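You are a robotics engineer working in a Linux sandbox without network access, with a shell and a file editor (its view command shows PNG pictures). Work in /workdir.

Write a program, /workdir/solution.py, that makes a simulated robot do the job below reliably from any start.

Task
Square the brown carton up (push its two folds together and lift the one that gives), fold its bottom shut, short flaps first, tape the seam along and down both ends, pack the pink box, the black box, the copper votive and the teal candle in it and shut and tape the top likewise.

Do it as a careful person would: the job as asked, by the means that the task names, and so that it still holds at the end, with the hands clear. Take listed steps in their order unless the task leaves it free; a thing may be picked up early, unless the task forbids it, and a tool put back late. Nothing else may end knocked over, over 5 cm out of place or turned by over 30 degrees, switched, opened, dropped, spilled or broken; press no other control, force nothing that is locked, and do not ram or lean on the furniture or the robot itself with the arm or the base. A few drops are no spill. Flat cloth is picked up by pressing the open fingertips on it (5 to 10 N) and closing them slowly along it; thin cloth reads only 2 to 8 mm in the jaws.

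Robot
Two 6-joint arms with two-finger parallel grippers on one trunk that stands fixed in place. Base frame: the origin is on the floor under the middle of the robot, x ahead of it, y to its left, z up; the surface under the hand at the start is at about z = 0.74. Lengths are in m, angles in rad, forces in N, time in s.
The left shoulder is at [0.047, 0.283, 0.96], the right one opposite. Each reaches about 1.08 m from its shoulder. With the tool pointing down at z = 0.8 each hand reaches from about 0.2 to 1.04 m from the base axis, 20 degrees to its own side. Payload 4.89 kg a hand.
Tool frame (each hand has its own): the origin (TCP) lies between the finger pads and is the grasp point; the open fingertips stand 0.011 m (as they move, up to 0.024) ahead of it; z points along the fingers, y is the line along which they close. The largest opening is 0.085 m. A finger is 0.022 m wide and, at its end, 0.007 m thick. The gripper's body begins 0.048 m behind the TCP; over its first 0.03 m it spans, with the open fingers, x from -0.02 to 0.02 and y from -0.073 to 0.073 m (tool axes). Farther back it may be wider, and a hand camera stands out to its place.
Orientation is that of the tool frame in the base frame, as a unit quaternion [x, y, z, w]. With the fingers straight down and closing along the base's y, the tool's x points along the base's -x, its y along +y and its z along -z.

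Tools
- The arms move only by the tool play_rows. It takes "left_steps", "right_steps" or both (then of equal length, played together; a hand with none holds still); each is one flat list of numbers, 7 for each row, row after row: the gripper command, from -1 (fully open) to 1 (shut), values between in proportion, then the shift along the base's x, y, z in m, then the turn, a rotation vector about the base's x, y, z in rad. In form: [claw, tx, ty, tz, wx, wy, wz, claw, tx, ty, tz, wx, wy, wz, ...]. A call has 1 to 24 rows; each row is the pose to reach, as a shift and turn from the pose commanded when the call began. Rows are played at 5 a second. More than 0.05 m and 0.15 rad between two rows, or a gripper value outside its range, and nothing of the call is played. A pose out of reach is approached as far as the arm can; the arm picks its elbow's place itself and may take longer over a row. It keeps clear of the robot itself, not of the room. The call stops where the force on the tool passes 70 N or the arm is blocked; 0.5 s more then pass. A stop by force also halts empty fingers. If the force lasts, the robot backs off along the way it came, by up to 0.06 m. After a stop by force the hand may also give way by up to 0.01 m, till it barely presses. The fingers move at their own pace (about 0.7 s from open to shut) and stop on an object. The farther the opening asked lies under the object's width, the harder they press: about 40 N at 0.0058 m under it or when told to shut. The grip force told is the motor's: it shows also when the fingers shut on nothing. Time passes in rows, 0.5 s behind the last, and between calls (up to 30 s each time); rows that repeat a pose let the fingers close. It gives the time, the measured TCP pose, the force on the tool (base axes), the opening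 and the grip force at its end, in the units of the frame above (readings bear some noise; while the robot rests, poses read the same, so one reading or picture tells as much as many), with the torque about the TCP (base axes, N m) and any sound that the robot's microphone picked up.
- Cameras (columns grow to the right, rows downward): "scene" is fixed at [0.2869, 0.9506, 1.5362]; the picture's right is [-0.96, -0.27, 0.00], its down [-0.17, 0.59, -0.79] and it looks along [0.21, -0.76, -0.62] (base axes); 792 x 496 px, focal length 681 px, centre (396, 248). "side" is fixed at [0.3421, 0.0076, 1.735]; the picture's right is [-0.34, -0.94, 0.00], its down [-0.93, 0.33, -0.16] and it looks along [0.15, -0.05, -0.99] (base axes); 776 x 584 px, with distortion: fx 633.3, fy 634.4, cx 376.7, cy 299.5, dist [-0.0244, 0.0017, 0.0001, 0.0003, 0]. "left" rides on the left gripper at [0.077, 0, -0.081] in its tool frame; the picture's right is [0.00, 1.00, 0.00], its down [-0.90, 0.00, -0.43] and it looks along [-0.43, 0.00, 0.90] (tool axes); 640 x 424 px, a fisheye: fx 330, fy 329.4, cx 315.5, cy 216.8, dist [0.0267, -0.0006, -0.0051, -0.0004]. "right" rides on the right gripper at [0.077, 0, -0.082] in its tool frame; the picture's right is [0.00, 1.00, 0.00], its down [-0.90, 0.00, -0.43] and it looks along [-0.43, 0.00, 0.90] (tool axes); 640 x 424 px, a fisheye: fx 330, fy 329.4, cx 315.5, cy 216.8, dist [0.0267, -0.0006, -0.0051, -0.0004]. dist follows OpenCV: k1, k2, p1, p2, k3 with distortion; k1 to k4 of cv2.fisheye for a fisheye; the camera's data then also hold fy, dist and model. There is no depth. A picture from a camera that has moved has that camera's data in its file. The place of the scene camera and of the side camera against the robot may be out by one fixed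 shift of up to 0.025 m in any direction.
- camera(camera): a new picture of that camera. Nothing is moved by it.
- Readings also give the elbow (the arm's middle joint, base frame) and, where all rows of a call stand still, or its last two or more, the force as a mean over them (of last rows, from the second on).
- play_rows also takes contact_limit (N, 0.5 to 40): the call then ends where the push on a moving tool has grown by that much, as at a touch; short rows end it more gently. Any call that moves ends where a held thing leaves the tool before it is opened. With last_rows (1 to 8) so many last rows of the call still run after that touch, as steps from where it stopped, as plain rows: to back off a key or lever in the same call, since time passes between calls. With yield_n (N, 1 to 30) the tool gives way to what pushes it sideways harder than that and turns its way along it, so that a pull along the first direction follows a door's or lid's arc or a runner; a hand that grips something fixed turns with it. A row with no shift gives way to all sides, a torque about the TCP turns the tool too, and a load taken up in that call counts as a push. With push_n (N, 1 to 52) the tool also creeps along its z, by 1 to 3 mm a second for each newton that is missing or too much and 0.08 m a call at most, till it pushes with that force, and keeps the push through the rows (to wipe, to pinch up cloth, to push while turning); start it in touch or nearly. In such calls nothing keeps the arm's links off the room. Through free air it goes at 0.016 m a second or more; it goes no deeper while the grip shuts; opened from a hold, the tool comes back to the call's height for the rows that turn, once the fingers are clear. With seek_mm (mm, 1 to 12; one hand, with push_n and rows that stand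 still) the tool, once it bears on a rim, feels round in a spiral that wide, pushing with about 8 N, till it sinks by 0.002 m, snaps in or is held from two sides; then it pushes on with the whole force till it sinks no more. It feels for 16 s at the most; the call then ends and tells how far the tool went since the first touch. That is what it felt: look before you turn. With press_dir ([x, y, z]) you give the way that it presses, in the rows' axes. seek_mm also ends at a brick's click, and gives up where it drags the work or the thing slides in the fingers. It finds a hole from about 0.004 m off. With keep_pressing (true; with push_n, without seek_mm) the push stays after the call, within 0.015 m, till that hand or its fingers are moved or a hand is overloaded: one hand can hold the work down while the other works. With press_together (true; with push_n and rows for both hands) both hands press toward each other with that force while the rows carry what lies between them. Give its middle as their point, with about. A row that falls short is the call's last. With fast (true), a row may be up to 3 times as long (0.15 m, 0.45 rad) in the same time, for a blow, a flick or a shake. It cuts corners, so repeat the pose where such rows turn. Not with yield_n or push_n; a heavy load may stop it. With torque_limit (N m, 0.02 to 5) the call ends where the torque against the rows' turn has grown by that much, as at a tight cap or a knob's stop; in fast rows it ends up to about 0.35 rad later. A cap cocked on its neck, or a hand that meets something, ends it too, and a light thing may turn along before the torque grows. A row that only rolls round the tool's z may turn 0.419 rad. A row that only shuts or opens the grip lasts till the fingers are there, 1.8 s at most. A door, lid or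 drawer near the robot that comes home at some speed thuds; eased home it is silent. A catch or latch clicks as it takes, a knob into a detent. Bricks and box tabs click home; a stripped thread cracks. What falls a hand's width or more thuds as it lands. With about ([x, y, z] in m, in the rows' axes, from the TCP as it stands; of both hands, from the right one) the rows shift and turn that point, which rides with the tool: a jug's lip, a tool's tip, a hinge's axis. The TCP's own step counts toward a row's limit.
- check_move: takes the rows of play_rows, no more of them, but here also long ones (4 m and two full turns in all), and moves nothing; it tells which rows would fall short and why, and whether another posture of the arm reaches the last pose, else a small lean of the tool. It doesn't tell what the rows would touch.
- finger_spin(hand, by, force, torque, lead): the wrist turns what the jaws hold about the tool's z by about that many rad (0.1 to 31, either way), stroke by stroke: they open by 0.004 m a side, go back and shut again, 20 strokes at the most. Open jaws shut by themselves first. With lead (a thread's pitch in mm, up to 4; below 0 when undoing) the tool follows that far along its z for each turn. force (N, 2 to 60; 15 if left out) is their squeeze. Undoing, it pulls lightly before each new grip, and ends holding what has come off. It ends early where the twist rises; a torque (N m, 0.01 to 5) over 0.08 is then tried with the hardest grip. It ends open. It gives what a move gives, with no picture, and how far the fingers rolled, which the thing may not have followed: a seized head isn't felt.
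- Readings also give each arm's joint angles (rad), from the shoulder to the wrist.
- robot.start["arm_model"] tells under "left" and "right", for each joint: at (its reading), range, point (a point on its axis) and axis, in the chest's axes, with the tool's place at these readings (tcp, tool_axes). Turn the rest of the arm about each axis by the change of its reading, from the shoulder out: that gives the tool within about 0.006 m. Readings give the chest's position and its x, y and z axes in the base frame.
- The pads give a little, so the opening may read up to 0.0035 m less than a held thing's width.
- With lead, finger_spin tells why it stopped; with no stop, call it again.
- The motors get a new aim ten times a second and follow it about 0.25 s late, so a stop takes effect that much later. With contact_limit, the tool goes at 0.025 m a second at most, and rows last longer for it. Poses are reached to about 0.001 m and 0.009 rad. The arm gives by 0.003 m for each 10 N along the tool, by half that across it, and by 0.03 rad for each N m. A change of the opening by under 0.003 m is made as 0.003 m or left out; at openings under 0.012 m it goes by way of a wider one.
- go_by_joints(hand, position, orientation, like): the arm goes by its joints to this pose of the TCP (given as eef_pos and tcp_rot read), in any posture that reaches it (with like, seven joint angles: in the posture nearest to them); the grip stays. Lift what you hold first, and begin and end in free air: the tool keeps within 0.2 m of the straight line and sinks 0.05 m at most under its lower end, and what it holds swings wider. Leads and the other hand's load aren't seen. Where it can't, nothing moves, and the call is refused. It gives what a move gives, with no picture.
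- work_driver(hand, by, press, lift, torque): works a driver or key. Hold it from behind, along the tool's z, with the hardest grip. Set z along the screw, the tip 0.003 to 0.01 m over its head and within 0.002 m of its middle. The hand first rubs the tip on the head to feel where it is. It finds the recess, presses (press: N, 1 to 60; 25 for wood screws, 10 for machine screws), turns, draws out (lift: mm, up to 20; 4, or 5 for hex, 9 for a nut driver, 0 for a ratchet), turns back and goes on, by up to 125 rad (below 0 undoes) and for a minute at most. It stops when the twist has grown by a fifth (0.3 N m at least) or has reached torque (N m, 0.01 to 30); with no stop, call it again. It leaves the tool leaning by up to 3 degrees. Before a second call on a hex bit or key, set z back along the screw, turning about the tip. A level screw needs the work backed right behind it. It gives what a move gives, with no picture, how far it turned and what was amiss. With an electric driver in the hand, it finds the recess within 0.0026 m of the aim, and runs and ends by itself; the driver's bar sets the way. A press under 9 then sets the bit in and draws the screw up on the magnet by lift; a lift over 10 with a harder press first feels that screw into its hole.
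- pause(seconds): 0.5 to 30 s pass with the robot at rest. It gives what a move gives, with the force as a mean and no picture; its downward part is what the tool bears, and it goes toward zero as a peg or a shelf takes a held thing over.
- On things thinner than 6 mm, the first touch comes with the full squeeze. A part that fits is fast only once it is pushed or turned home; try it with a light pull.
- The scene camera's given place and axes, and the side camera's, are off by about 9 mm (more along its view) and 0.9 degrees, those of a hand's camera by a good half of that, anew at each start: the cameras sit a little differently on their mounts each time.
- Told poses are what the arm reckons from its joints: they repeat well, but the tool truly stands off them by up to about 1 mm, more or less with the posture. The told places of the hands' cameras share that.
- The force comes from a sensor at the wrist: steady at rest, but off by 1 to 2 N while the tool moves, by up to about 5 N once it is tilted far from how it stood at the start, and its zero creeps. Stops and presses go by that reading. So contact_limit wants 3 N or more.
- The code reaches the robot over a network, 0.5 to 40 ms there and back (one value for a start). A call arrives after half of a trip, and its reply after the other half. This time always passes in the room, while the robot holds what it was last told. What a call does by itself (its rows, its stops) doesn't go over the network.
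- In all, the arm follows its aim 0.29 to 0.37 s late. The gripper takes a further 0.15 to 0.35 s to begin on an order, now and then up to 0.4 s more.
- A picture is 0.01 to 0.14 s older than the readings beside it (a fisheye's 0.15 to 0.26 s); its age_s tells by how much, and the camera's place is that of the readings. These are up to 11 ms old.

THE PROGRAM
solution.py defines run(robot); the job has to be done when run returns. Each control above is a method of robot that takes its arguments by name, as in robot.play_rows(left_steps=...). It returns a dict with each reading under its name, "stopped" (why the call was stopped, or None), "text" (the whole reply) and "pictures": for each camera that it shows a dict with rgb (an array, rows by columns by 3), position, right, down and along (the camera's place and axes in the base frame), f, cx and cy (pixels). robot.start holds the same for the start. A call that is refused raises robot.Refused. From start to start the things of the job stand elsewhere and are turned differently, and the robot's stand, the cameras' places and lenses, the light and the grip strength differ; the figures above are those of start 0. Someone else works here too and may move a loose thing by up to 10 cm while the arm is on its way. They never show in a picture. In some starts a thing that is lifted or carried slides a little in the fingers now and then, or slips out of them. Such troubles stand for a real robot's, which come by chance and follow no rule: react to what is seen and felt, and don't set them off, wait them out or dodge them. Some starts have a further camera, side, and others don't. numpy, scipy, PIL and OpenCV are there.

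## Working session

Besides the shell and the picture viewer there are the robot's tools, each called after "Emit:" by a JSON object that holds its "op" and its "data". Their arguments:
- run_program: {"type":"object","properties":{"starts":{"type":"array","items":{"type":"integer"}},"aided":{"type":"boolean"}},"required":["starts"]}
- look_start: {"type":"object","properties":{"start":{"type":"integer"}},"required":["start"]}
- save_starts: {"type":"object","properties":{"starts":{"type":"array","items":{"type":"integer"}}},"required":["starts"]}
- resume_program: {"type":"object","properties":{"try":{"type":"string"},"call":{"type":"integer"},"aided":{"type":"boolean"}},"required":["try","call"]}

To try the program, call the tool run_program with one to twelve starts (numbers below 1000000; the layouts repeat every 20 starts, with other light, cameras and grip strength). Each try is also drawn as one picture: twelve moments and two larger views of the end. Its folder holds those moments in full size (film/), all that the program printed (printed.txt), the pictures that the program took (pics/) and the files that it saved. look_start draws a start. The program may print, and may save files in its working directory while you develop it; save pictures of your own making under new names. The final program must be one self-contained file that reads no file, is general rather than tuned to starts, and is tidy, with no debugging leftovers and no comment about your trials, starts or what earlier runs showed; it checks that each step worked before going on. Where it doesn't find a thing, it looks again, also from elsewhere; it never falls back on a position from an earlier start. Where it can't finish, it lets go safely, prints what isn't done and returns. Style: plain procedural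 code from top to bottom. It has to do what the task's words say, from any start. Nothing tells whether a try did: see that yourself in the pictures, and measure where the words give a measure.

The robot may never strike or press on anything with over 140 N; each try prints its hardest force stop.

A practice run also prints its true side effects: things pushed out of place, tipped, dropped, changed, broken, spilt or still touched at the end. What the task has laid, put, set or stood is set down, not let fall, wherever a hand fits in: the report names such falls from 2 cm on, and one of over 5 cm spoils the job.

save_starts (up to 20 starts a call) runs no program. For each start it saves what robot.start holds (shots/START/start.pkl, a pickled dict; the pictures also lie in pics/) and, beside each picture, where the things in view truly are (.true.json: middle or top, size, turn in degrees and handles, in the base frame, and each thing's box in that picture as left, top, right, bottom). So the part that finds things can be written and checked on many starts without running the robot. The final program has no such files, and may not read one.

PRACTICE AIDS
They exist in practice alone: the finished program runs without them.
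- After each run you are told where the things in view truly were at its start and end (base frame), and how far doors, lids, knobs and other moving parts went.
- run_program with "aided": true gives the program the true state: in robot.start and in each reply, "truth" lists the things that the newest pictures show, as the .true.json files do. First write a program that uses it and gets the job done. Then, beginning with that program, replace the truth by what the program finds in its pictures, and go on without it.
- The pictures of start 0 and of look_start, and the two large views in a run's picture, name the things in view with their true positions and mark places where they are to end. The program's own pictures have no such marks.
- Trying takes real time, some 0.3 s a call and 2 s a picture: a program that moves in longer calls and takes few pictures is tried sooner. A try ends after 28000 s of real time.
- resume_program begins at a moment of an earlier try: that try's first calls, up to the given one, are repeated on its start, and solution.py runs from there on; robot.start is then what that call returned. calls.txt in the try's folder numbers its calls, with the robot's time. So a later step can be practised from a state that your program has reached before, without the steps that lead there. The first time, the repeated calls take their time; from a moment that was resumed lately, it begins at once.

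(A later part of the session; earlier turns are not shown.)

```bash
cd /workdir && grep -h "shut \[\|sprung \[" runs/05[13]_start*/log.txt runs/049*/log.txt | grep -B1 sprung | grep -v "^--" | awk '{printf "%s %s%s", $(NF-1), $NF, (NR%2? " vs ":"; ")}'; echo; ./tl 053_start105 238 275; sed -n '/===== 9/,$p' runs/053_start119/log.txt | sed 's/ r\[.*o[0-9g]* / /' | cut -c1-190 | grep -v "^  \(File\|  \)" | head -70
```

```text
0.381 0.647 vs 0.332 0.603; 0.504 0.703 vs 0.402 0.611; 0.62 0.757 vs 0.401 0.62; 0.63 0.77 vs 0.49 0.703; 0.689 0.742 vs 0.461 0.676; 0.57 0.722 vs 0.433 0.679; 0.522 0.709 vs 0.462 0.659; 0.686 0.853 vs 0.484 0.829; 0.496 0.663 vs 0.409 0.683; 0.525 0.731 vs 0.452 0.734; 0.569 0.652 vs 0.443 0.562; 0.588 0.651 vs 0.388 0.535; 0.538 0.808 vs 0.387 0.787; 0.671 0.777 vs 0.444 0.723; 0.557 0.64 vs 0.48 0.606; 0.608 0.783 vs 0.511 0.724; 0.707 0.83 vs 0.489 0.747; 0.349 0.56 vs 0.28 0.46; 0.482 0.586 vs 0.329 0.544; 0.597 0.784 vs 0.456 0.738; 0.466 0.7 vs 0.37 0.683; 0.604 0.76 vs 0.393 0.689; 0.475 0.637 vs 0.398 0.615; 0.486 0.712 vs 0.351 0.673; 
238 54,208 F-0.6,-0.1 o0 R14 
238.4 bottom shut [ 0.504 0.018 12.02 1.956 90. 90. 90. 90. ] 0.485 0.85
238.4 ===== 4 tape its bottom
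238.4 gun slant 20
243 17,-47 F0.0,0.1 o60 R14 
243.2 gun [ 0.496 0.475 10.125] 0.875 0.85
245 18,-110 F0.3,0.1 o60 R13 
247 34,-153 F0.3,0.5 o60 R14 
249 34,-153 F-0.2,0.5 o22g8 R14 
251 34,-118 F0.3,-2.6 o22g8 R14 
253 34,-118 F0.5,-3.2 o22g42 R13 
255 34,17 F0.0,-4.5 o22g42 R14 
256 34,17 F-0.4,-3.7 o22g43 R11 
261 -5,166 F-0.9,-5.1 o22g43 R11 
263 -5,166 F0.0,-3.4 o22g43 R12 
264 -5,226 F-0.7,-5.6 o22g43 R12 
264.4 gun off [ 57. -1. -10.] twist 10.8 lean -0.7 [-0.23, -0.12, 0.15]
269 -227,188 F-0.7,-4.8 o22g42 R12 
271 -215,132 F-2.1,-4.3 o22g43 R12 
272 -212,131 F-3.4,-4.2 o22g43 R12 
273 -210,131 F-3.8,-4.3 o22g43 R11 
274 -209,130 F-4.5,-4.0 o22g43 R11 
 685.8 ===== 9 tape its top
 685.8 gun slant 5
 690.2    . l[372, 412, 879] F[0.3, -0.1, 0.4] o60 
 690.2   pic 49 left TRUE [0.418, 0.124, 0.792] 16.0 90 bbf=90 btf=90 bw=92 fbf=90 ftf=90 ltf=89 rbf=89 rtf=89 rw=87
 690.2 gun [0.432 0.433 1.066] 0.843 0.741
 691.6    . l[376, 414, 813] F[0.1, 0.2, 0.8] o60 
 694.0    . l[379, 414, 769] F[0.2, 0.1, 0.5] o60 
 696.1    . l[380, 414, 768] F[0.1, -0.5, 0.4] o22g8 
 698.9    . l[380, 413, 853] F[-1.1, 0.5, -2.4] o22g8 
 700.8    . l[379, 414, 854] F[-0.2, 0.3, -2.3] o22g42 
 702.8    . l[379, 413, 939] F[-0.4, 0.3, -4.0] o22g42 
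 704.1    . l[379, 413, 939] F[-0.3, 0.5, -4.0] o22g41 
 707.3    . l[368, 268, 956] F[-2.3, 0.6, -0.6] o0 stopped in row 11 (left hand): the held thing left the tool; the commanded pose is now the measured one
 709.7    . l[411, 280, 1041] F[-2.9, 0.6, -0.4] o0 
 712.0    . l[411, 281, 1042] F[-2.9, 0.2, -0.7] o60 
 713.4    . l[408, 308, 1131] F[-3.4, -0.7, -0.4] o60 
 717.9    . l[370, 494, 959] F[0.4, 0.0, 0.7] o60 
 717.9   pic 50 left TRUE [0.417, 0.122, 0.792] 17.0 90 bbf=90 btf=87 bw=92 fbf=90 ftf=87 ltf=89 rbf=89 rtf=89 rw=87
 724.1    . l[454, 517, 960] F[-0.1, -0.6, 0.3] o60 
 724.1   pic 51 left TRUE [0.417, 0.122, 0.792] 17.0 90 bbf=90 btf=87 bw=92 fbf=90 ftf=87 ltf=89 rbf=89 rtf=89 rw=87
 724.1 gun [ 0.399  0.269 71.802] 0.062 0.137
 727.9    . l[358, 423, 966] F[0.9, 0.0, 0.9] o60 
 731.1    . l[319, 402, 1012] F[-0.3, 0.2, 1.0] o60 
 731.1   pic 52 left TRUE [0.417, 0.122, 0.792] 17.0 90 bbf=90 btf=87 bw=92 fbf=90 ftf=87 ltf=89 rbf=89 rtf=89 rw=87
 734.0    . l[349, 515, 1011] F[-0.1, 0.2, -0.3] o60 
 734.0   pic 53 left TRUE [0.417, 0.122, 0.792] 17.0 90 bbf=90 btf=87 bw=92 fbf=90 ftf=87 ltf=89 rbf=89 rtf=89 rw=87
 734.0 gun [  0.448   0.317 104.35 ] 0.075 0.087
 736.1    . l[358, 474, 1074] F[0.2, 0.1, 0.6] o60 
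 736.1   pic 54 left TRUE [0.417, 0.122, 0.792] 17.0 90 bbf=90 btf=87 bw=92 fbf=90 ftf=87 ltf=89 rbf=89 rtf=89 rw=87
 740.6    . l[431, 575, 1055] F[0.3, 0.0, 0.0] o60 
 740.6   pic 55 left TRUE [0.417, 0.123, 0.792] 17.0 90 bbf=90 btf=87 bw=92 fbf=90 ftf=87 ltf=89 rbf=89 rtf=89 rw=87
 740.6 gun [ 0.432  0.181 21.563] 0.634 0.722
 740.6 gun slant 0
 746.3    . l[390, 145, 879] F[0.1, 0.1, 0.1] o60 
 746.3   pic 56 left TRUE [0.417, 0.123, 0.792] 17.0 90 bbf=90 btf=87 bw=92 fbf=90 ftf=87 ltf=89 rbf=89 rtf=89 rw=87
 746.3 gun [ 0.43   0.18  19.338] 0.88 0.724
 747.7    . l[391, 142, 834] F[-2.6, 4.6, 7.3] o64 far: 1, the hardest at 82 N | stopped in row 3 (left hand): the force on the tool passed its limit at 82 N (the readings are from after the
 748.8    . l[392, 141, 833] F[-0.4, -3.0, 7.8] o64g4 far: 1, the hardest at 82 N | stopped in row 1 (left hand): the force on the tool changed by as much as was asked; the commanded pose no
 750.2    . l[392, 141, 834] F[2.0, -1.2, 8.3] o65g3 far: 1, the hardest at 82 N
 751.7    . l[390, 144, 931] F[-0.1, -0.1, 0.3] o60 far: 1, the hardest at 82 N
 751.7 gun slant 0
 753.1    . l[386, 147, 877] F[0.3, 0.5, 0.2] o60 far: 1, the hardest at 82 N
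 753.1   pic 57 left TRUE [0.411, 0.143, 0.792] 11.0 90 btf=80 bw=92 fbf=90 ftf=85 ltf=89 lw=87 rbf=89 rtf=89 rw=87
 753.1 gun [ 0.425  0.198 16.613] 0.782 0.624
 756.8    . l[386, 256, 959] F[-0.3, -0.6, 0.6] o60 far: 1, the hardest at 82 N
 756.8   pic 58 left TRUE [0.411, 0.143, 0.792] 11.0 90 bbf=90 btf=80 bw=92 fbf=90 ftf=85 ltf=89 rbf=89 rtf=89 rw=87
 759.3    . l[452, 265, 959] F[-0.3, -0.3, 0.5] o60 far: 1, the hardest at 82 N
 759.3   pic 59 left TRUE [0.411, 0.143, 0.792] 11.0 90 bbf=90 btf=80 bw=92 fbf=90 ftf=85 ltf=89 rbf=89 rtf=89 rw=87
 759.3 gun [ 0.429  0.197 16.901] 0.73 0.594
 759.3 gun slant 0
 764.7    . l[385, 164, 879] F[-0.3, 0.4, 0.2] o60 far: 1, the hardest at 82 N
 764.7   pic 60 left TRUE [0.411, 0.143, 0.792] 11.0 90 bbf=90 btf=80 bw=92 fbf=90 ftf=85 ltf=89 rbf=89 rtf=89 rw=87
 764.7 gun [ 0.425  0.198 16.402] 0.741 0.746
 766.1    . l[385, 162, 829] F[3.7, -5.3, 39.0] o68g15 far: 1, the hardest at 82 N
 767.1    . l[385, 162, 830] F[-0.4, 0.0, 6.8] o65 far: 1, the hardest at 82 N | stopped in row 1 (left hand): the force on the tool changed by as much as was asked; the commanded pose now l
 768.6    . l[385, 162, 830] F[-2.9, 0.2, 8.0] o64g2 far: 1, the hardest at 82 N
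 770.8    . l[384, 165, 929] F[-0.7, -0.1, 0.1] o60 far: 1, the hardest at 82 N
 770.8 gun slant 0
 772.2    . l[381, 166, 877] F[-0.2, 0.1, 0.2] o60 far: 1, the hardest at 82 N
 772.2   pic 61 left TRUE [0.407, 0.164, 0.792] 7.0 90 btf=72 bw=92 fbf=90 ftf=86 ltf=89 lw=87 rbf=89 rtf=89 rw=87
 772.2 gun [ 0.422  0.223 12.901] 0.848 0.604
 775.7    . l[382, 274, 959] F[-0.7, -0.1, 0.2] o60 far: 1, the hardest at 82 N
 775.7   pic 62 left TRUE [0.407, 0.164, 0.792] 7.0 90 bbf=90 btf=72 bw=92 fbf=90 ftf=86 lbf=89 ltf=89 rbf=89 rtf=89 rw=87
 778.2    . l[447, 281, 959] F[-0.4, 0.7, 0.8] o60 far: 1, the hardest at 82 N
 778.2   pic 63 left TRUE [0.407, 0.164, 0.792] 7.0 90 bbf=90 btf=72 bw=92 fbf=90 ftf=86 ltf=89 rbf=89 rtf=89 rw=87
 778.2 gun [ 0.427  0.223 13.113] 0.754 0.598
 778.2 gun slant 25
 783.6    . l[356, 188, 874] F[-0.5, -0.5, 0.3] o60 far: 1, the hardest at 82 N
 783.6   pic 64 left TRUE [0.407, 0.164, 0.792] 7.0 90 bbf=90 btf=72 bw=92 ftf=85 ltf=89 lw=87 rbf=89 rtf=89 rw=87
 783.6 gun [ 0.423  0.223 12.594] 0.876 0.794
```

View /workdir/runs/053_start119/film.png

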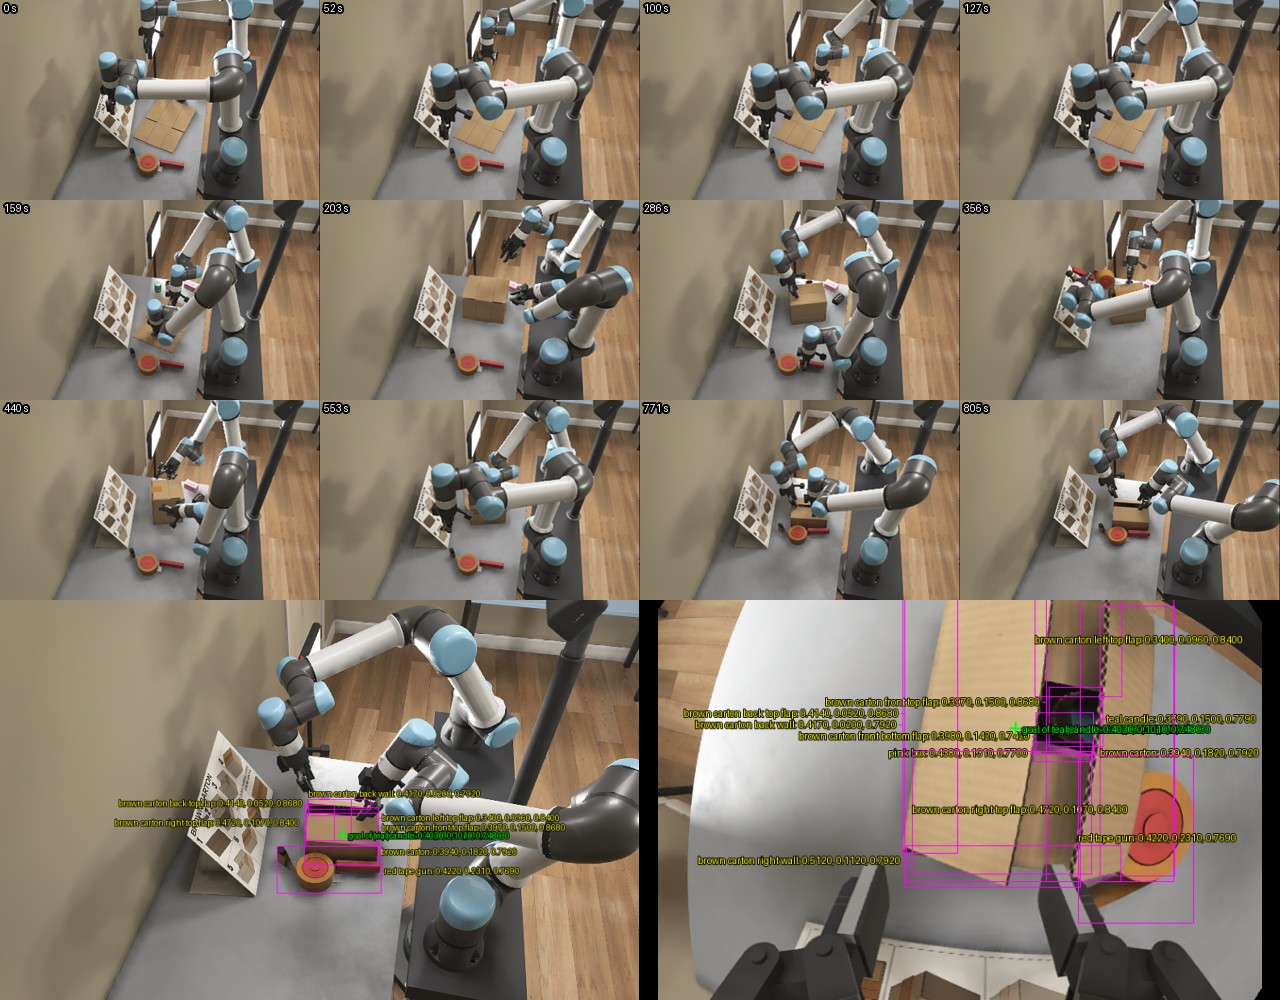

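```bash
cd /workdir && wc -l src/*.py && cat src/p7_job.py
```

```text
  190 src/p0_base.py
  199 src/p1_arm.py
  110 src/p2_see.py
  244 src/p3_fit.py
  164 src/p4_moves.py
  192 src/p5_find.py
  245 src/p6_plan.py
  531 src/p7_job.py
   40 src/p9_run.py
   79 src/x_dev.py
 1994 total
# ---------------------------------------------------------------- feeling the way

NOTHING = np.zeros((0, 4))


def both(frame, path):
    """The left and the right hand's poses along a path of pairs in this frame."""
    return [[frame @ pair[i] for pair in path] for i in (0, 1)]


def nudged(hand, way):
    return shift(way) @ W['aim'][hand]


def bear(hand, way, wanted, tare, most=0.008, stiffness=2500):
    """Move a hand along way till it presses with about the wanted force. Returns how far that was."""
    gone = 0
    for _ in range(9):
        lack = wanted - (tare - force(hand)) @ way
        step = np.clip(np.clip(lack / stiffness, -0.003, 5 / stiffness), -most - gone, most - gone)
        if -2.5 < lack < 0.8 or abs(step) < 0.0003:
            break
        must(move(**{hand: nudged(hand, step * way)}, hold=2), 'pressing')
        gone += step
    return gone


def withdraw(*hands, height=0.1):
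    """Draw hands back along their fingers and up."""
    back = {hand: W['aim'][hand] @ up(-0.04) for hand in hands}
    must(move(**{hand: [T, up(height - 0.04) @ T] for hand, T in back.items()}, step=0.03), 'withdrawing')


def bring(hand, goal, name):
    """Take what a hand holds up to the goal's height and then there. Returns whether the hand still holds it."""
    try:
        rise = goal[2, 3] - W['aim'][hand][2, 3]
        if rise > 0.02 and name in GOODS:
            must(move(**{hand: nudged(hand, rise * Z)}, step=0.025), 'lifting the ' + name)
        if gripping(hand):
            travel(**{'left': AWAY, hand: goal}, but=[name])
    except Stuck:
        if gripping(hand):
            raise
    return gripping(hand)


# ---------------------------------------------------------------- the goods

def short_of(hand, T):
    return norm(W['at'][hand][:3, 3] - T[:3, 3])


def pick_up(name, odd=False):
    """Lift a good with the right hand. Returns False if the hand has no room for that."""
    width = GOODS[name][2]
    for _ in range(6):
        frame, hold, free = choose_grasp(name, odd)
        trace('grasp', name, frame, hold[:3, 3], free)
        if free < 0.002:
            return False
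        before = W['things'][name]
        travel(left=AWAY, right=up(0.09) @ frame @ hold, right_gap=width + 0.014)
        if not still_there(name):
            continue
        now = W['things'][name]
        frame = shift(now[:3, 3] - before[:3, 3]) @ turn(Z, wrap(heading(now) - heading(before), 180), before[:3, 3]) @ frame
        hand = frame @ hold
        move(right=up(0.055) @ hand, hold=1)
        if not move(right=hand, contact_limit=7) or short_of('right', hand) < 0.004:
            grip(right=width - 0.003)
            if gripping('right'):
                lower = good_shape(name)[0] * (1, 1, 0.2)
                W['load']['right'] = carried(inv(hold), np.c_[lower, np.full(len(lower), 0.012)])
                W['held'] = name, frame, hold
                if not move(right=up(0.12) @ hand, step=0.02, hold=1) and gripping('right'):
                    return True
                del W['load']['right']
        grip(right=width + 0.014)
        must(move(right=up(0.12) @ hand), 'leaving the ' + name)
    raise Stuck('the %s could not be picked up' % name)


def put_down(target=None, height=0.1):
    """Take the held good to that height over the target (or over where it stood) and set it down.

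    Returns 'down', 'lost', or 'blocked' if it is still held."""
    name, home, hold = W['held']
    hand = (home if target is None else target) @ hold
    if bring('right', up(height) @ hand, name):
        stop = move(right=up(-0.008) @ hand, contact_limit=5)
        trace('set down', stop, W['at']['right'][2, 3] - hand[2, 3])
        if gripping('right') and short_of('right', hand) > 0.02:
            must(move(right=up(height) @ hand, step=0.02), 'lifting the ' + name)
            return 'blocked'
    there = gripping('right') or short_of('right', hand) < 0.02
    del W['load']['right']
    grip(right=GOODS[name][2] + 0.008)
    back = W['aim']['right'] @ up(-0.04)
    must(move(right=[back, up(max(0, hand[2, 3] + height - back[2, 3])) @ back], step=0.025, hold=2), 'leaving the ' + name)
    return 'down' if there else 'lost'


def nearest_good(name):
    others = [other for other in GOODS if other != name and other in W['blocks']]
    if not others:
        raise Stuck('no room to grip the ' + name)
    return min(others, key=lambda other: norm(W['things'][other][:3, 3] - W['things'][name][:3, 3]))


def set_aside(name, spot=None):
    """Move a good out of the way, to this spot or to any. Returns False if there is no room for that."""
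    for _ in range(4):
        spot = choose_parking(name) if spot is None else spot
        trace('parking', name, spot)
        if spot is None or not pick_up(name, True):
            return False
        result = put_down(spot)
        if result == 'down':
            place_thing(name, spot)
            return True
        if result == 'blocked':
            put_down()
        look_over_goods()
        spot = None
    raise Stuck('the %s could not be put aside' % name)


def clear_station(upending):
    for _ in range(3):
        if all(set_aside(name, spot) for name, spot in plan_clearing(upending)[0]):
            return


def look_over_goods():
    for name in GOODS:
        if name in W['blocks']:
            find_again(name)


# ---------------------------------------------------------------- squaring the carton up

def make_room():
    """Choose where to work, and move the goods that are in the way there. Returns where to square the carton up."""
    for _ in range(4):
        place, moves = plan_work()
        trace('station', W['station'], W['spread'], 'place', place, [name for name, _ in moves])
        stuck = next((name for name, spot in moves if not set_aside(name, spot)), None)
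        if stuck is None:
            return place
        if not set_aside(nearest_good(stuck)):
            break
    raise Stuck('the goods could not be moved out of the way')


def slide_flat(place):
    """Press on the flat carton with both hands and slide it there."""
    travel(*[W['things']['flat'] @ T for T in slide_pair(0.07)], left_gap=0, right_gap=0)
    if not still_there('flat'):
        return False
    flat = W['things']['flat']
    must(move(*both(flat, [slide_pair(0.03)]), hold=2), 'coming down on the carton')
    tares = {hand: force(hand) for hand in HANDS}
    must(move(*both(flat, [slide_pair(0.009)]), step=0.008, hold=2), 'pressing on the carton')
    for hand in HANDS:
        bear(hand, -Z, 7, tares[hand], 0.005)
    pressing = [inv(flat) @ W['aim'][hand] for hand in HANDS]
    must(move(*[[blend(flat, place, share) @ T for share in np.linspace(0.2, 1, 5)] for T in pressing], step=0.008, hold=1), 'sliding the carton')
    place_thing('flat', place)
    must(move(*both(place, [slide_pair(0.07)]), step=0.02), 'leaving the carton')
    return True


def bend_walls(flat, most):
    """From the flat carton's folds, raise the upper fold and bend the walls over to the angle most."""
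    def arc(angles, squeezes):
        return both(flat, [squaring_pair(*at) for at in zip(angles, squeezes)])

    must(move(*arc([2], [-0.005]), step=0.02, hold=2), 'going to the folds')
    tare = force('left')
    must(move(*arc([2], [0.0088]), step=0.003, hold=1), 'pushing the folds together')
    must(move(*arc([5, 8, 11, 14], [0.0088] * 4), step=0.015, hold=2), 'lifting the fold')
    if (force('left') - tare) @ flat[:3, 1] < 10:
        return False
    angles = np.arange(18, 101, 4.1)
    must(move(*arc(angles, np.interp(angles, (14, 30, 45), (0.0088, 0.0007, 0))), step=0.015, hold=1), 'raising the fold')
    away = nudged('left', 0.04 * flat[:3, 1])
    must(move(left=[away, shift(0.08 * flat[:3, 1] + 0.15 * Z) @ away]), 'leaving the fold')
    angles = np.r_[np.linspace(104, most, 12), most, most, np.linspace(most, 70, 12)]
    must(move(right=arc(angles, 0 * angles)[1], step=0.025), 'bending the walls over')
    return True


def square_up():
    place = make_room()
    for _ in range(7):
        flat = W['things']['flat']
        if norm(flat[:3, 3] - place[:3, 3]) > 0.008 or abs(heading(flat) - heading(place)) > 2.5:
            if not slide_flat(place):
                place = make_room()
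                continue
        travel(*[W['things']['flat'] @ up(0.06) @ T for T in squaring_pair(2, -0.005)], left_gap=0.05, right_gap=0.05)
        if not still_there('flat'):
            place = make_room()
            continue
        flat = W['things']['flat']
        if norm(flat[:3, 3] - place[:3, 3]) > 0.008 or abs(heading(flat) - heading(place)) > 2.5:
            continue
        bent = bend_walls(flat, 142)
        if bent:
            place_carton('lying', flat @ SQUARED)
        must(move(**{hand: nudged(hand, 0.01 * SIDE[hand] * flat[:3, 1] + 0.07 * Z) for hand in HANDS}), 'leaving the folds')
        if bent and see_carton('lying'):
            return
        find_again('flat')
    raise Stuck('the carton did not square up')


# ---------------------------------------------------------------- turning the carton

def carry_carton(path):
    """Both hands take the carton along a path of pairs, or back to its first if they are stopped. Returns whether they got there."""
    W['load'] = dict.fromkeys(HANDS, NOTHING)
    stop = move(*zip(*path[1:-1]), step=0.022) or move(*path[-1], step=0.012, hold=2)
    if stop and 'held thing left' not in stop:
        reached = np.argmin([norm(pair[0] - W['aim']['left']) for pair in path])
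        if reached < len(path) - 1:
            move(*zip(*path[reached::-1]), step=0.015)
    W['load'] = {}
    return not stop


def stand_on_end():
    for _ in range(5):
        clear_station(True)
        lying = W['things']['carton']
        slant = best_upending(lying, W['station'], obstacles('carton'))[2]
        frames = upend_frames(lying, up(0.001) @ W['station'])
        travel(*[frames[0] @ T for T in pinch_pair(slant, 0.065)], left_gap=0.03, right_gap=0.03)
        pinch = [frames[0] @ T for T in pinch_pair(slant)]
        if not move(*pinch, contact_limit=8) or max(map(short_of, HANDS, pinch)) < 0.01:
            grip(left=0, right=0)
            grips = [inv(frames[0]) @ W['aim'][hand] for hand in HANDS]
            if min(map(opening, HANDS)) > 0.0008 and carry_carton([[frame @ T for T in grips] for frame in frames]):
                place_carton('sleeve', W['station'])
        grip(left=0.03, right=0.03)
        must(move(*[W['aim'][hand] @ up(-0.07) for hand in HANDS], step=0.025), 'leaving the flaps')
        state = see_carton('sleeve', 'lying')
        if state == 'sleeve':
            return clear_station(False)
        if state is None:
            break
    raise Stuck('the carton could not be stood on end')


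def turn_over():
    states = ('bottom shut', 'on end', 'open')
    k = 0
    for _ in range(6):
        start = W['things']['carton']
        hover, near, tight = (tumble_path(k, start, up(0.001) @ W['station'], W['spread'], gap)[0] for gap in (0.03, 0.012, -0.002))
        travel(*[up(0.06) @ T for T in hover[0]], left_gap=0.06, right_gap=0.06)
        must(move(*near[0], step=0.02, hold=2), 'going to the walls')
        tares = {hand: force(hand) for hand in HANDS}
        must(move(*tight[0], step=0.005, hold=2), 'squeezing the walls')
        squeeze = np.mean([(force(hand) - tares[hand]) @ start[:3, 1] * SIDE[hand] for hand in HANDS])
        trace('squeeze', squeeze)
        if carry_carton(tight):
            place_carton(states[k + 1], W['station'])
        across = unit(W['aim']['left'][:3, 3] - W['aim']['right'][:3, 3])
        must(move(*[[nudged(hand, SIDE[hand] * out * across + height * Z) for out, height in ((0.01, 0), (0.03, 0), (0.05, 0.08))] for hand in HANDS],
                  step=0.02), 'leaving the walls')
        state = see_carton(*states[k:k + 2])
        if state is None:
            break
        k = states.index(state)
        if k == 2:
            return
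    raise Stuck('the carton could not be turned over')


# ---------------------------------------------------------------- shutting and taping

def fold_flaps(hinge):
    """Fold the short flaps, then the long ones; the right hand ends holding all of them down."""
    frame = W['things']['carton']
    splay = max(0, -W['bends'].min())
    short, left, right = short_flaps_path(hinge, splay), left_flap_path(hinge, splay), right_flap_path(hinge, splay)
    straddle = [frame @ T for T in straddle_path(hinge)]
    travel(*[frame @ T for T in short[0]], left_gap=0, right_gap=0)
    must(move(*both(frame, short[1:2]), step=0.025), 'going to the short flaps')
    must(move(*both(frame, short[2:]), step=0.01, hold=2), 'folding the short flaps')
    must(move(right=[frame @ short[i][1] for i in (-3, -5)], step=0.02), 'leaving the near flap')
    W['grip']['right'] = WIDE
    must(move(right=[up(0.02) @ W['aim']['right'], up(0.02) @ straddle[0], straddle[0]], step=0.02, hold=2), 'opening over the near flap')
    must(move(right=straddle[1:], step=0.01, hold=2), 'holding the short flaps')
    must(move(left=nudged('left', 0.04 * frame[:3, 0] + 0.07 * Z)), 'leaving the far flap')
    travel(left=frame @ left[0])
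    must(move(left=frame @ left[1], step=0.025, hold=2), 'going to the left flap')
    tare = force('left')
    must(move(left=[frame @ T for T in left[2:] + [up(-0.006) @ left[-1]]], step=0.01, hold=2), 'folding the left flap')
    must(move(right=nudged('right', 0.11 * Z), step=0.03, hold=2), 'leaving the short flaps')
    bear('left', -Z, 20, tare)
    travel(right=frame @ right[0], right_gap=0.06)
    must(move(right=frame @ right[1], step=0.025, hold=2), 'going to the right flap')
    W['tare'] = force('right')
    must(move(right=[frame @ T for T in right[2:] + [up(-0.006) @ right[-1]]], step=0.01, hold=2), 'folding the right flap')
    must(move(left=nudged('left', 0.05 * frame[:3, 1] + 0.08 * Z), step=0.03, hold=2), 'leaving the left flap')
    state = 'bottom shut' if hinge == BOTTOM_UP else 'top shut'
    place_carton(state, frame)
    if not see_carton(state, hands=['left']):
        raise Stuck('the flaps are not shut')


def gun_slant(gun):
    """The most slanting hand that reaches the gun's handle."""
    def free(slant):
        poses = [gun_grip(slant), gun_grip(slant) @ up(-0.06), up(0.05) @ gun_grip(slant) @ up(-0.06), up(0.17) @ gun_grip(slant)]
        return least_room(gun[None], [leg(poses, gaps=(0.06, 0))], obstacles('gun'))[0]

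    return max(range(GUN_LEAN, -5, -5), key=lambda slant: min(free(slant), 0.01))


def holds_gun():
    return gripping('left') and 0.015 < opening('left') < 0.035


def fetch_gun():
    """Lift the gun. Its handle rises first in a loose grip, so that the head hangs lower than it is to be for taping."""
    for _ in range(6):
        slant = gun_slant(W['things']['gun'])
        trace('gun slant', slant)
        travel(left=up(0.05) @ W['things']['gun'] @ gun_grip(slant) @ up(-0.06), left_gap=0.06)
        if not still_there('gun'):
            continue
        hand = W['things']['gun'] @ gun_grip(slant)
        move(left=hand @ up(-0.045), hold=1)
        if not move(left=hand, contact_limit=7):
            grip(left=0.0195)
            W['load']['left'] = gun_load(GUN_LEAN, GUN_SAG)
            if holds_gun():
                move(left=up(0.2 * sin(GUN_LEAN + 5 - slant)) @ hand, step=0.01, hold=2)
                grip(left=0)
            if holds_gun() and not move(left=up(0.17) @ hand, step=0.02, hold=1) and holds_gun():
                del W['blocks']['gun']
                return
            del W['load']['left']
        grip(left=0.06)
        withdraw('left')
    raise Stuck('the tape gun could not be picked up')


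def return_gun():
    """Lay the gun down where it was taken from; if it slips on the way, find it and see to that."""
    home = W['things']['gun']
    for _ in range(3):
        hand = home @ gun_grip(gun_slant(home))
        W['load']['left'] = gun_load(GUN_LEAN, GUN_SAG)
        lowered = bring('left', up(0.17) @ hand, 'gun') and not move(left=up(0.025) @ hand, step=0.015, hold=2)
        if holds_gun():
            move(left=up(-0.002) @ hand, contact_limit=8)
        del W['load']['left']
        grip(left=0.06)
        withdraw('left')
        place_thing('gun', home)
        if not lowered:
            find_again('gun')
        if same_place(W['things']['gun'], home, 3):
            return
        fetch_gun()
    raise Stuck('the tape gun could not be put back')


def true_gun(hinge):
    """Push the gun's head against the carton's left wall, which turns it in the fingers to a known lean."""
    frame = W['things']['carton']
    travel(left=frame @ truing_pose(hinge, 0.07))
    must(move(left=frame @ truing_pose(hinge, 0), step=0.01, hold=2), 'truing the tape gun')
    must(move(left=frame @ up(0.06) @ truing_pose(hinge, 0.025), step=0.025), 'leaving the wall')
    W['load']['left'] = gun_load(GUN_LEAN)


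def hold_beside_seam(hinge):
    """The right hand gives the seam free and holds the carton down beside it."""
    frame = W['things']['carton']
    W['grip']['right'] = 0.066
    lifted = nudged('right', 0.04 * Z)
    must(move(right=[lifted, shift(-0.11 * frame[:3, 1]) @ lifted]), 'leaving the seam')
    W['grip']['right'] = 0
    must(move(right=up(0.03) @ frame @ side_hold(hinge), hold=2), 'going to the side')
    note(W['reply'], ['right'])
    W['tare'] = force('right')
    must(move(right=up(-0.003) @ frame @ side_hold(hinge), step=0.008, hold=2), 'holding the carton')


def lay_tape(hinge):
    """Roll the tape up the near end, along the seam and down the far end, and cut it.

    Returns whether the tape was heard to run on each of the three, and to part only at the blade."""
    frame = W['things']['carton']
    ahead = frame[:3, 0]

    def roll(*points, step=0.006):
        must(move(left=[frame @ taping_pose(hinge, *point) for point in points], step=step, hold=2), 'taping')

    def ran(rips):
        whole = heard('rip') >= rips and not heard('snap') and holds_gun()
        trace('tape heard', heard('rip'), heard('snap'), whole)
        W['heard'] = []
        return whole

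    def press_on_wall(x, z, pitch, way):
        roll((x, z, pitch), step=0.012)
        tare = force('left')
        x += way * bear('left', way * ahead, 2.6, tare, 0.024, 800)
        for twist in (2, 3.5, 5.5, 8, 11):
            roll((x, z, pitch, way * twist))
            if way * (tare - force('left')) @ ahead > 6:
                break
        trace('wall', x, twist, way * (tare - force('left')) @ ahead)
        return x, way * twist

    travel(left=frame @ taping_pose(hinge, -0.145, 0.01, 15))
    near, twist = press_on_wall(-0.133, -0.047, 15, 1)
    W['heard'] = []
    roll((near, 0.004, 15, twist), (near, 0.012, 14, 1), (near + 0.003, 0.02, 10), (near + 0.009, 0.027, 4), (near + 0.015, 0.027, 0))
    if not ran(1):
        return False
    tare = force('left')
    roll((near + 0.015, 0.019, 0))
    top = 0.019 - bear('left', -Z, 8, tare, 0.016)
    beyond = near + 0.238 + top
    for x, pitch, sink in ((-0.07, -3, 0), (-0.04, -5, 0), (0.02, -5, 0), (0.06, -20, 0.001), (0.075, -35, 0.0025), (0.09, -50, 0.0025)):
        top -= sink
        roll((x, top, pitch), step=0.008)
        if x == -0.04 and W['grip']['right'] > 0:
            if not ran(1):
                return False
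            hold_beside_seam(hinge)
        if (tare - force('left')) @ ahead > 5:
            return False
        trace('top', x, top)
        top -= bear('left', -Z, 8, tare, 0.004, 2500 + 28 * pitch)
    roll((beyond, top, -50))
    if not ran(3):
        return False
    far, twist = press_on_wall(beyond, top - 0.01, -50, -1)
    whole = ran(0)
    roll((far, top - 0.064, -50, twist))
    trace('near, top, beyond, far', near, top, beyond, far)
    whole = whole and heard('rip') > 0
    W['heard'] = []
    for depth, pitch in ((0.064, -42), (0.06, -38), (0.054, -34), (0.046, -29)):
        roll((far, top - depth, pitch, twist))
        if heard('snap'):
            return whole
    return False


def clear_gun():
    """Take the gun's head off the carton, whichever face it is on."""
    frame = W['things']['carton']
    x = apply(inv(frame) @ W['aim']['left'] @ inv(gun_grip(GUN_LEAN)), ROLLER)[0]
    out = frame[:3, 0] * np.sign(x) * (abs(x) > 0.1)
    must(move(left=[nudged('left', 0.03 * out + 0.01 * Z), nudged('left', 0.045 * out + 0.085 * Z)], step=0.015), 'leaving the tape')


def tape_seam(hinge):
    state = 'bottom shut' if hinge == BOTTOM_UP else 'top shut'
    for _ in range(3):
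        fetch_gun()
        bear('right', -Z, 12 if W['grip']['right'] > 0 else 18, W['tare'])
        try:
            true_gun(hinge)
            whole = lay_tape(hinge)
        except Stuck:
            if holds_gun():
                raise
            whole = False
        clear_gun()
        if whole:
            withdraw('right')
        return_gun()
        if whole and see_carton(state, state.replace('shut', 'sprung')) == state:
            return
        if whole or not see_carton(state, hands=['left']):
            break
    raise Stuck('the tape does not hold')


# ---------------------------------------------------------------- packing

def splay_flaps():
    frame = W['things']['carton']
    for out in (X, Y):
        path = splay_path(out)
        travel(*[frame @ T for T in path[0]], left_gap=0, right_gap=0)
        must(move(*both(frame, path[1:2]), step=0.02), 'going between the flaps')
        must(move(*both(frame, path[2:]), step=0.01, hold=2), 'bending the flaps out')
        must(move(*both(frame, path[4:1:-2] + path[:1]), step=0.02), 'leaving the flaps')
    place_carton('splayed', frame)
    if not see_carton('splayed'):
        raise Stuck('the open carton is not to be found')


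def pack(name):
    for _ in range(6):
        if not pick_up(name):
            if not set_aside(name) and not set_aside(nearest_good(name)):
                break
            continue
        result = put_down(W['things']['carton'] @ packed_pose(name), 0.21)
        if result == 'blocked' and see_carton('splayed', hands=['left']):
            result = put_down(W['things']['carton'] @ packed_pose(name), 0.21)
        if result == 'down':
            del W['blocks'][name]
            return
        if result == 'blocked':
            break
        find_again(name)
    raise Stuck('the %s could not be packed' % name)


def pack_goods():
    W['work'] = W['work at the station']
    for name in GOODS:
        pack(name)
    if not see_carton('splayed'):
        raise Stuck('the packed carton is not to be found')
```

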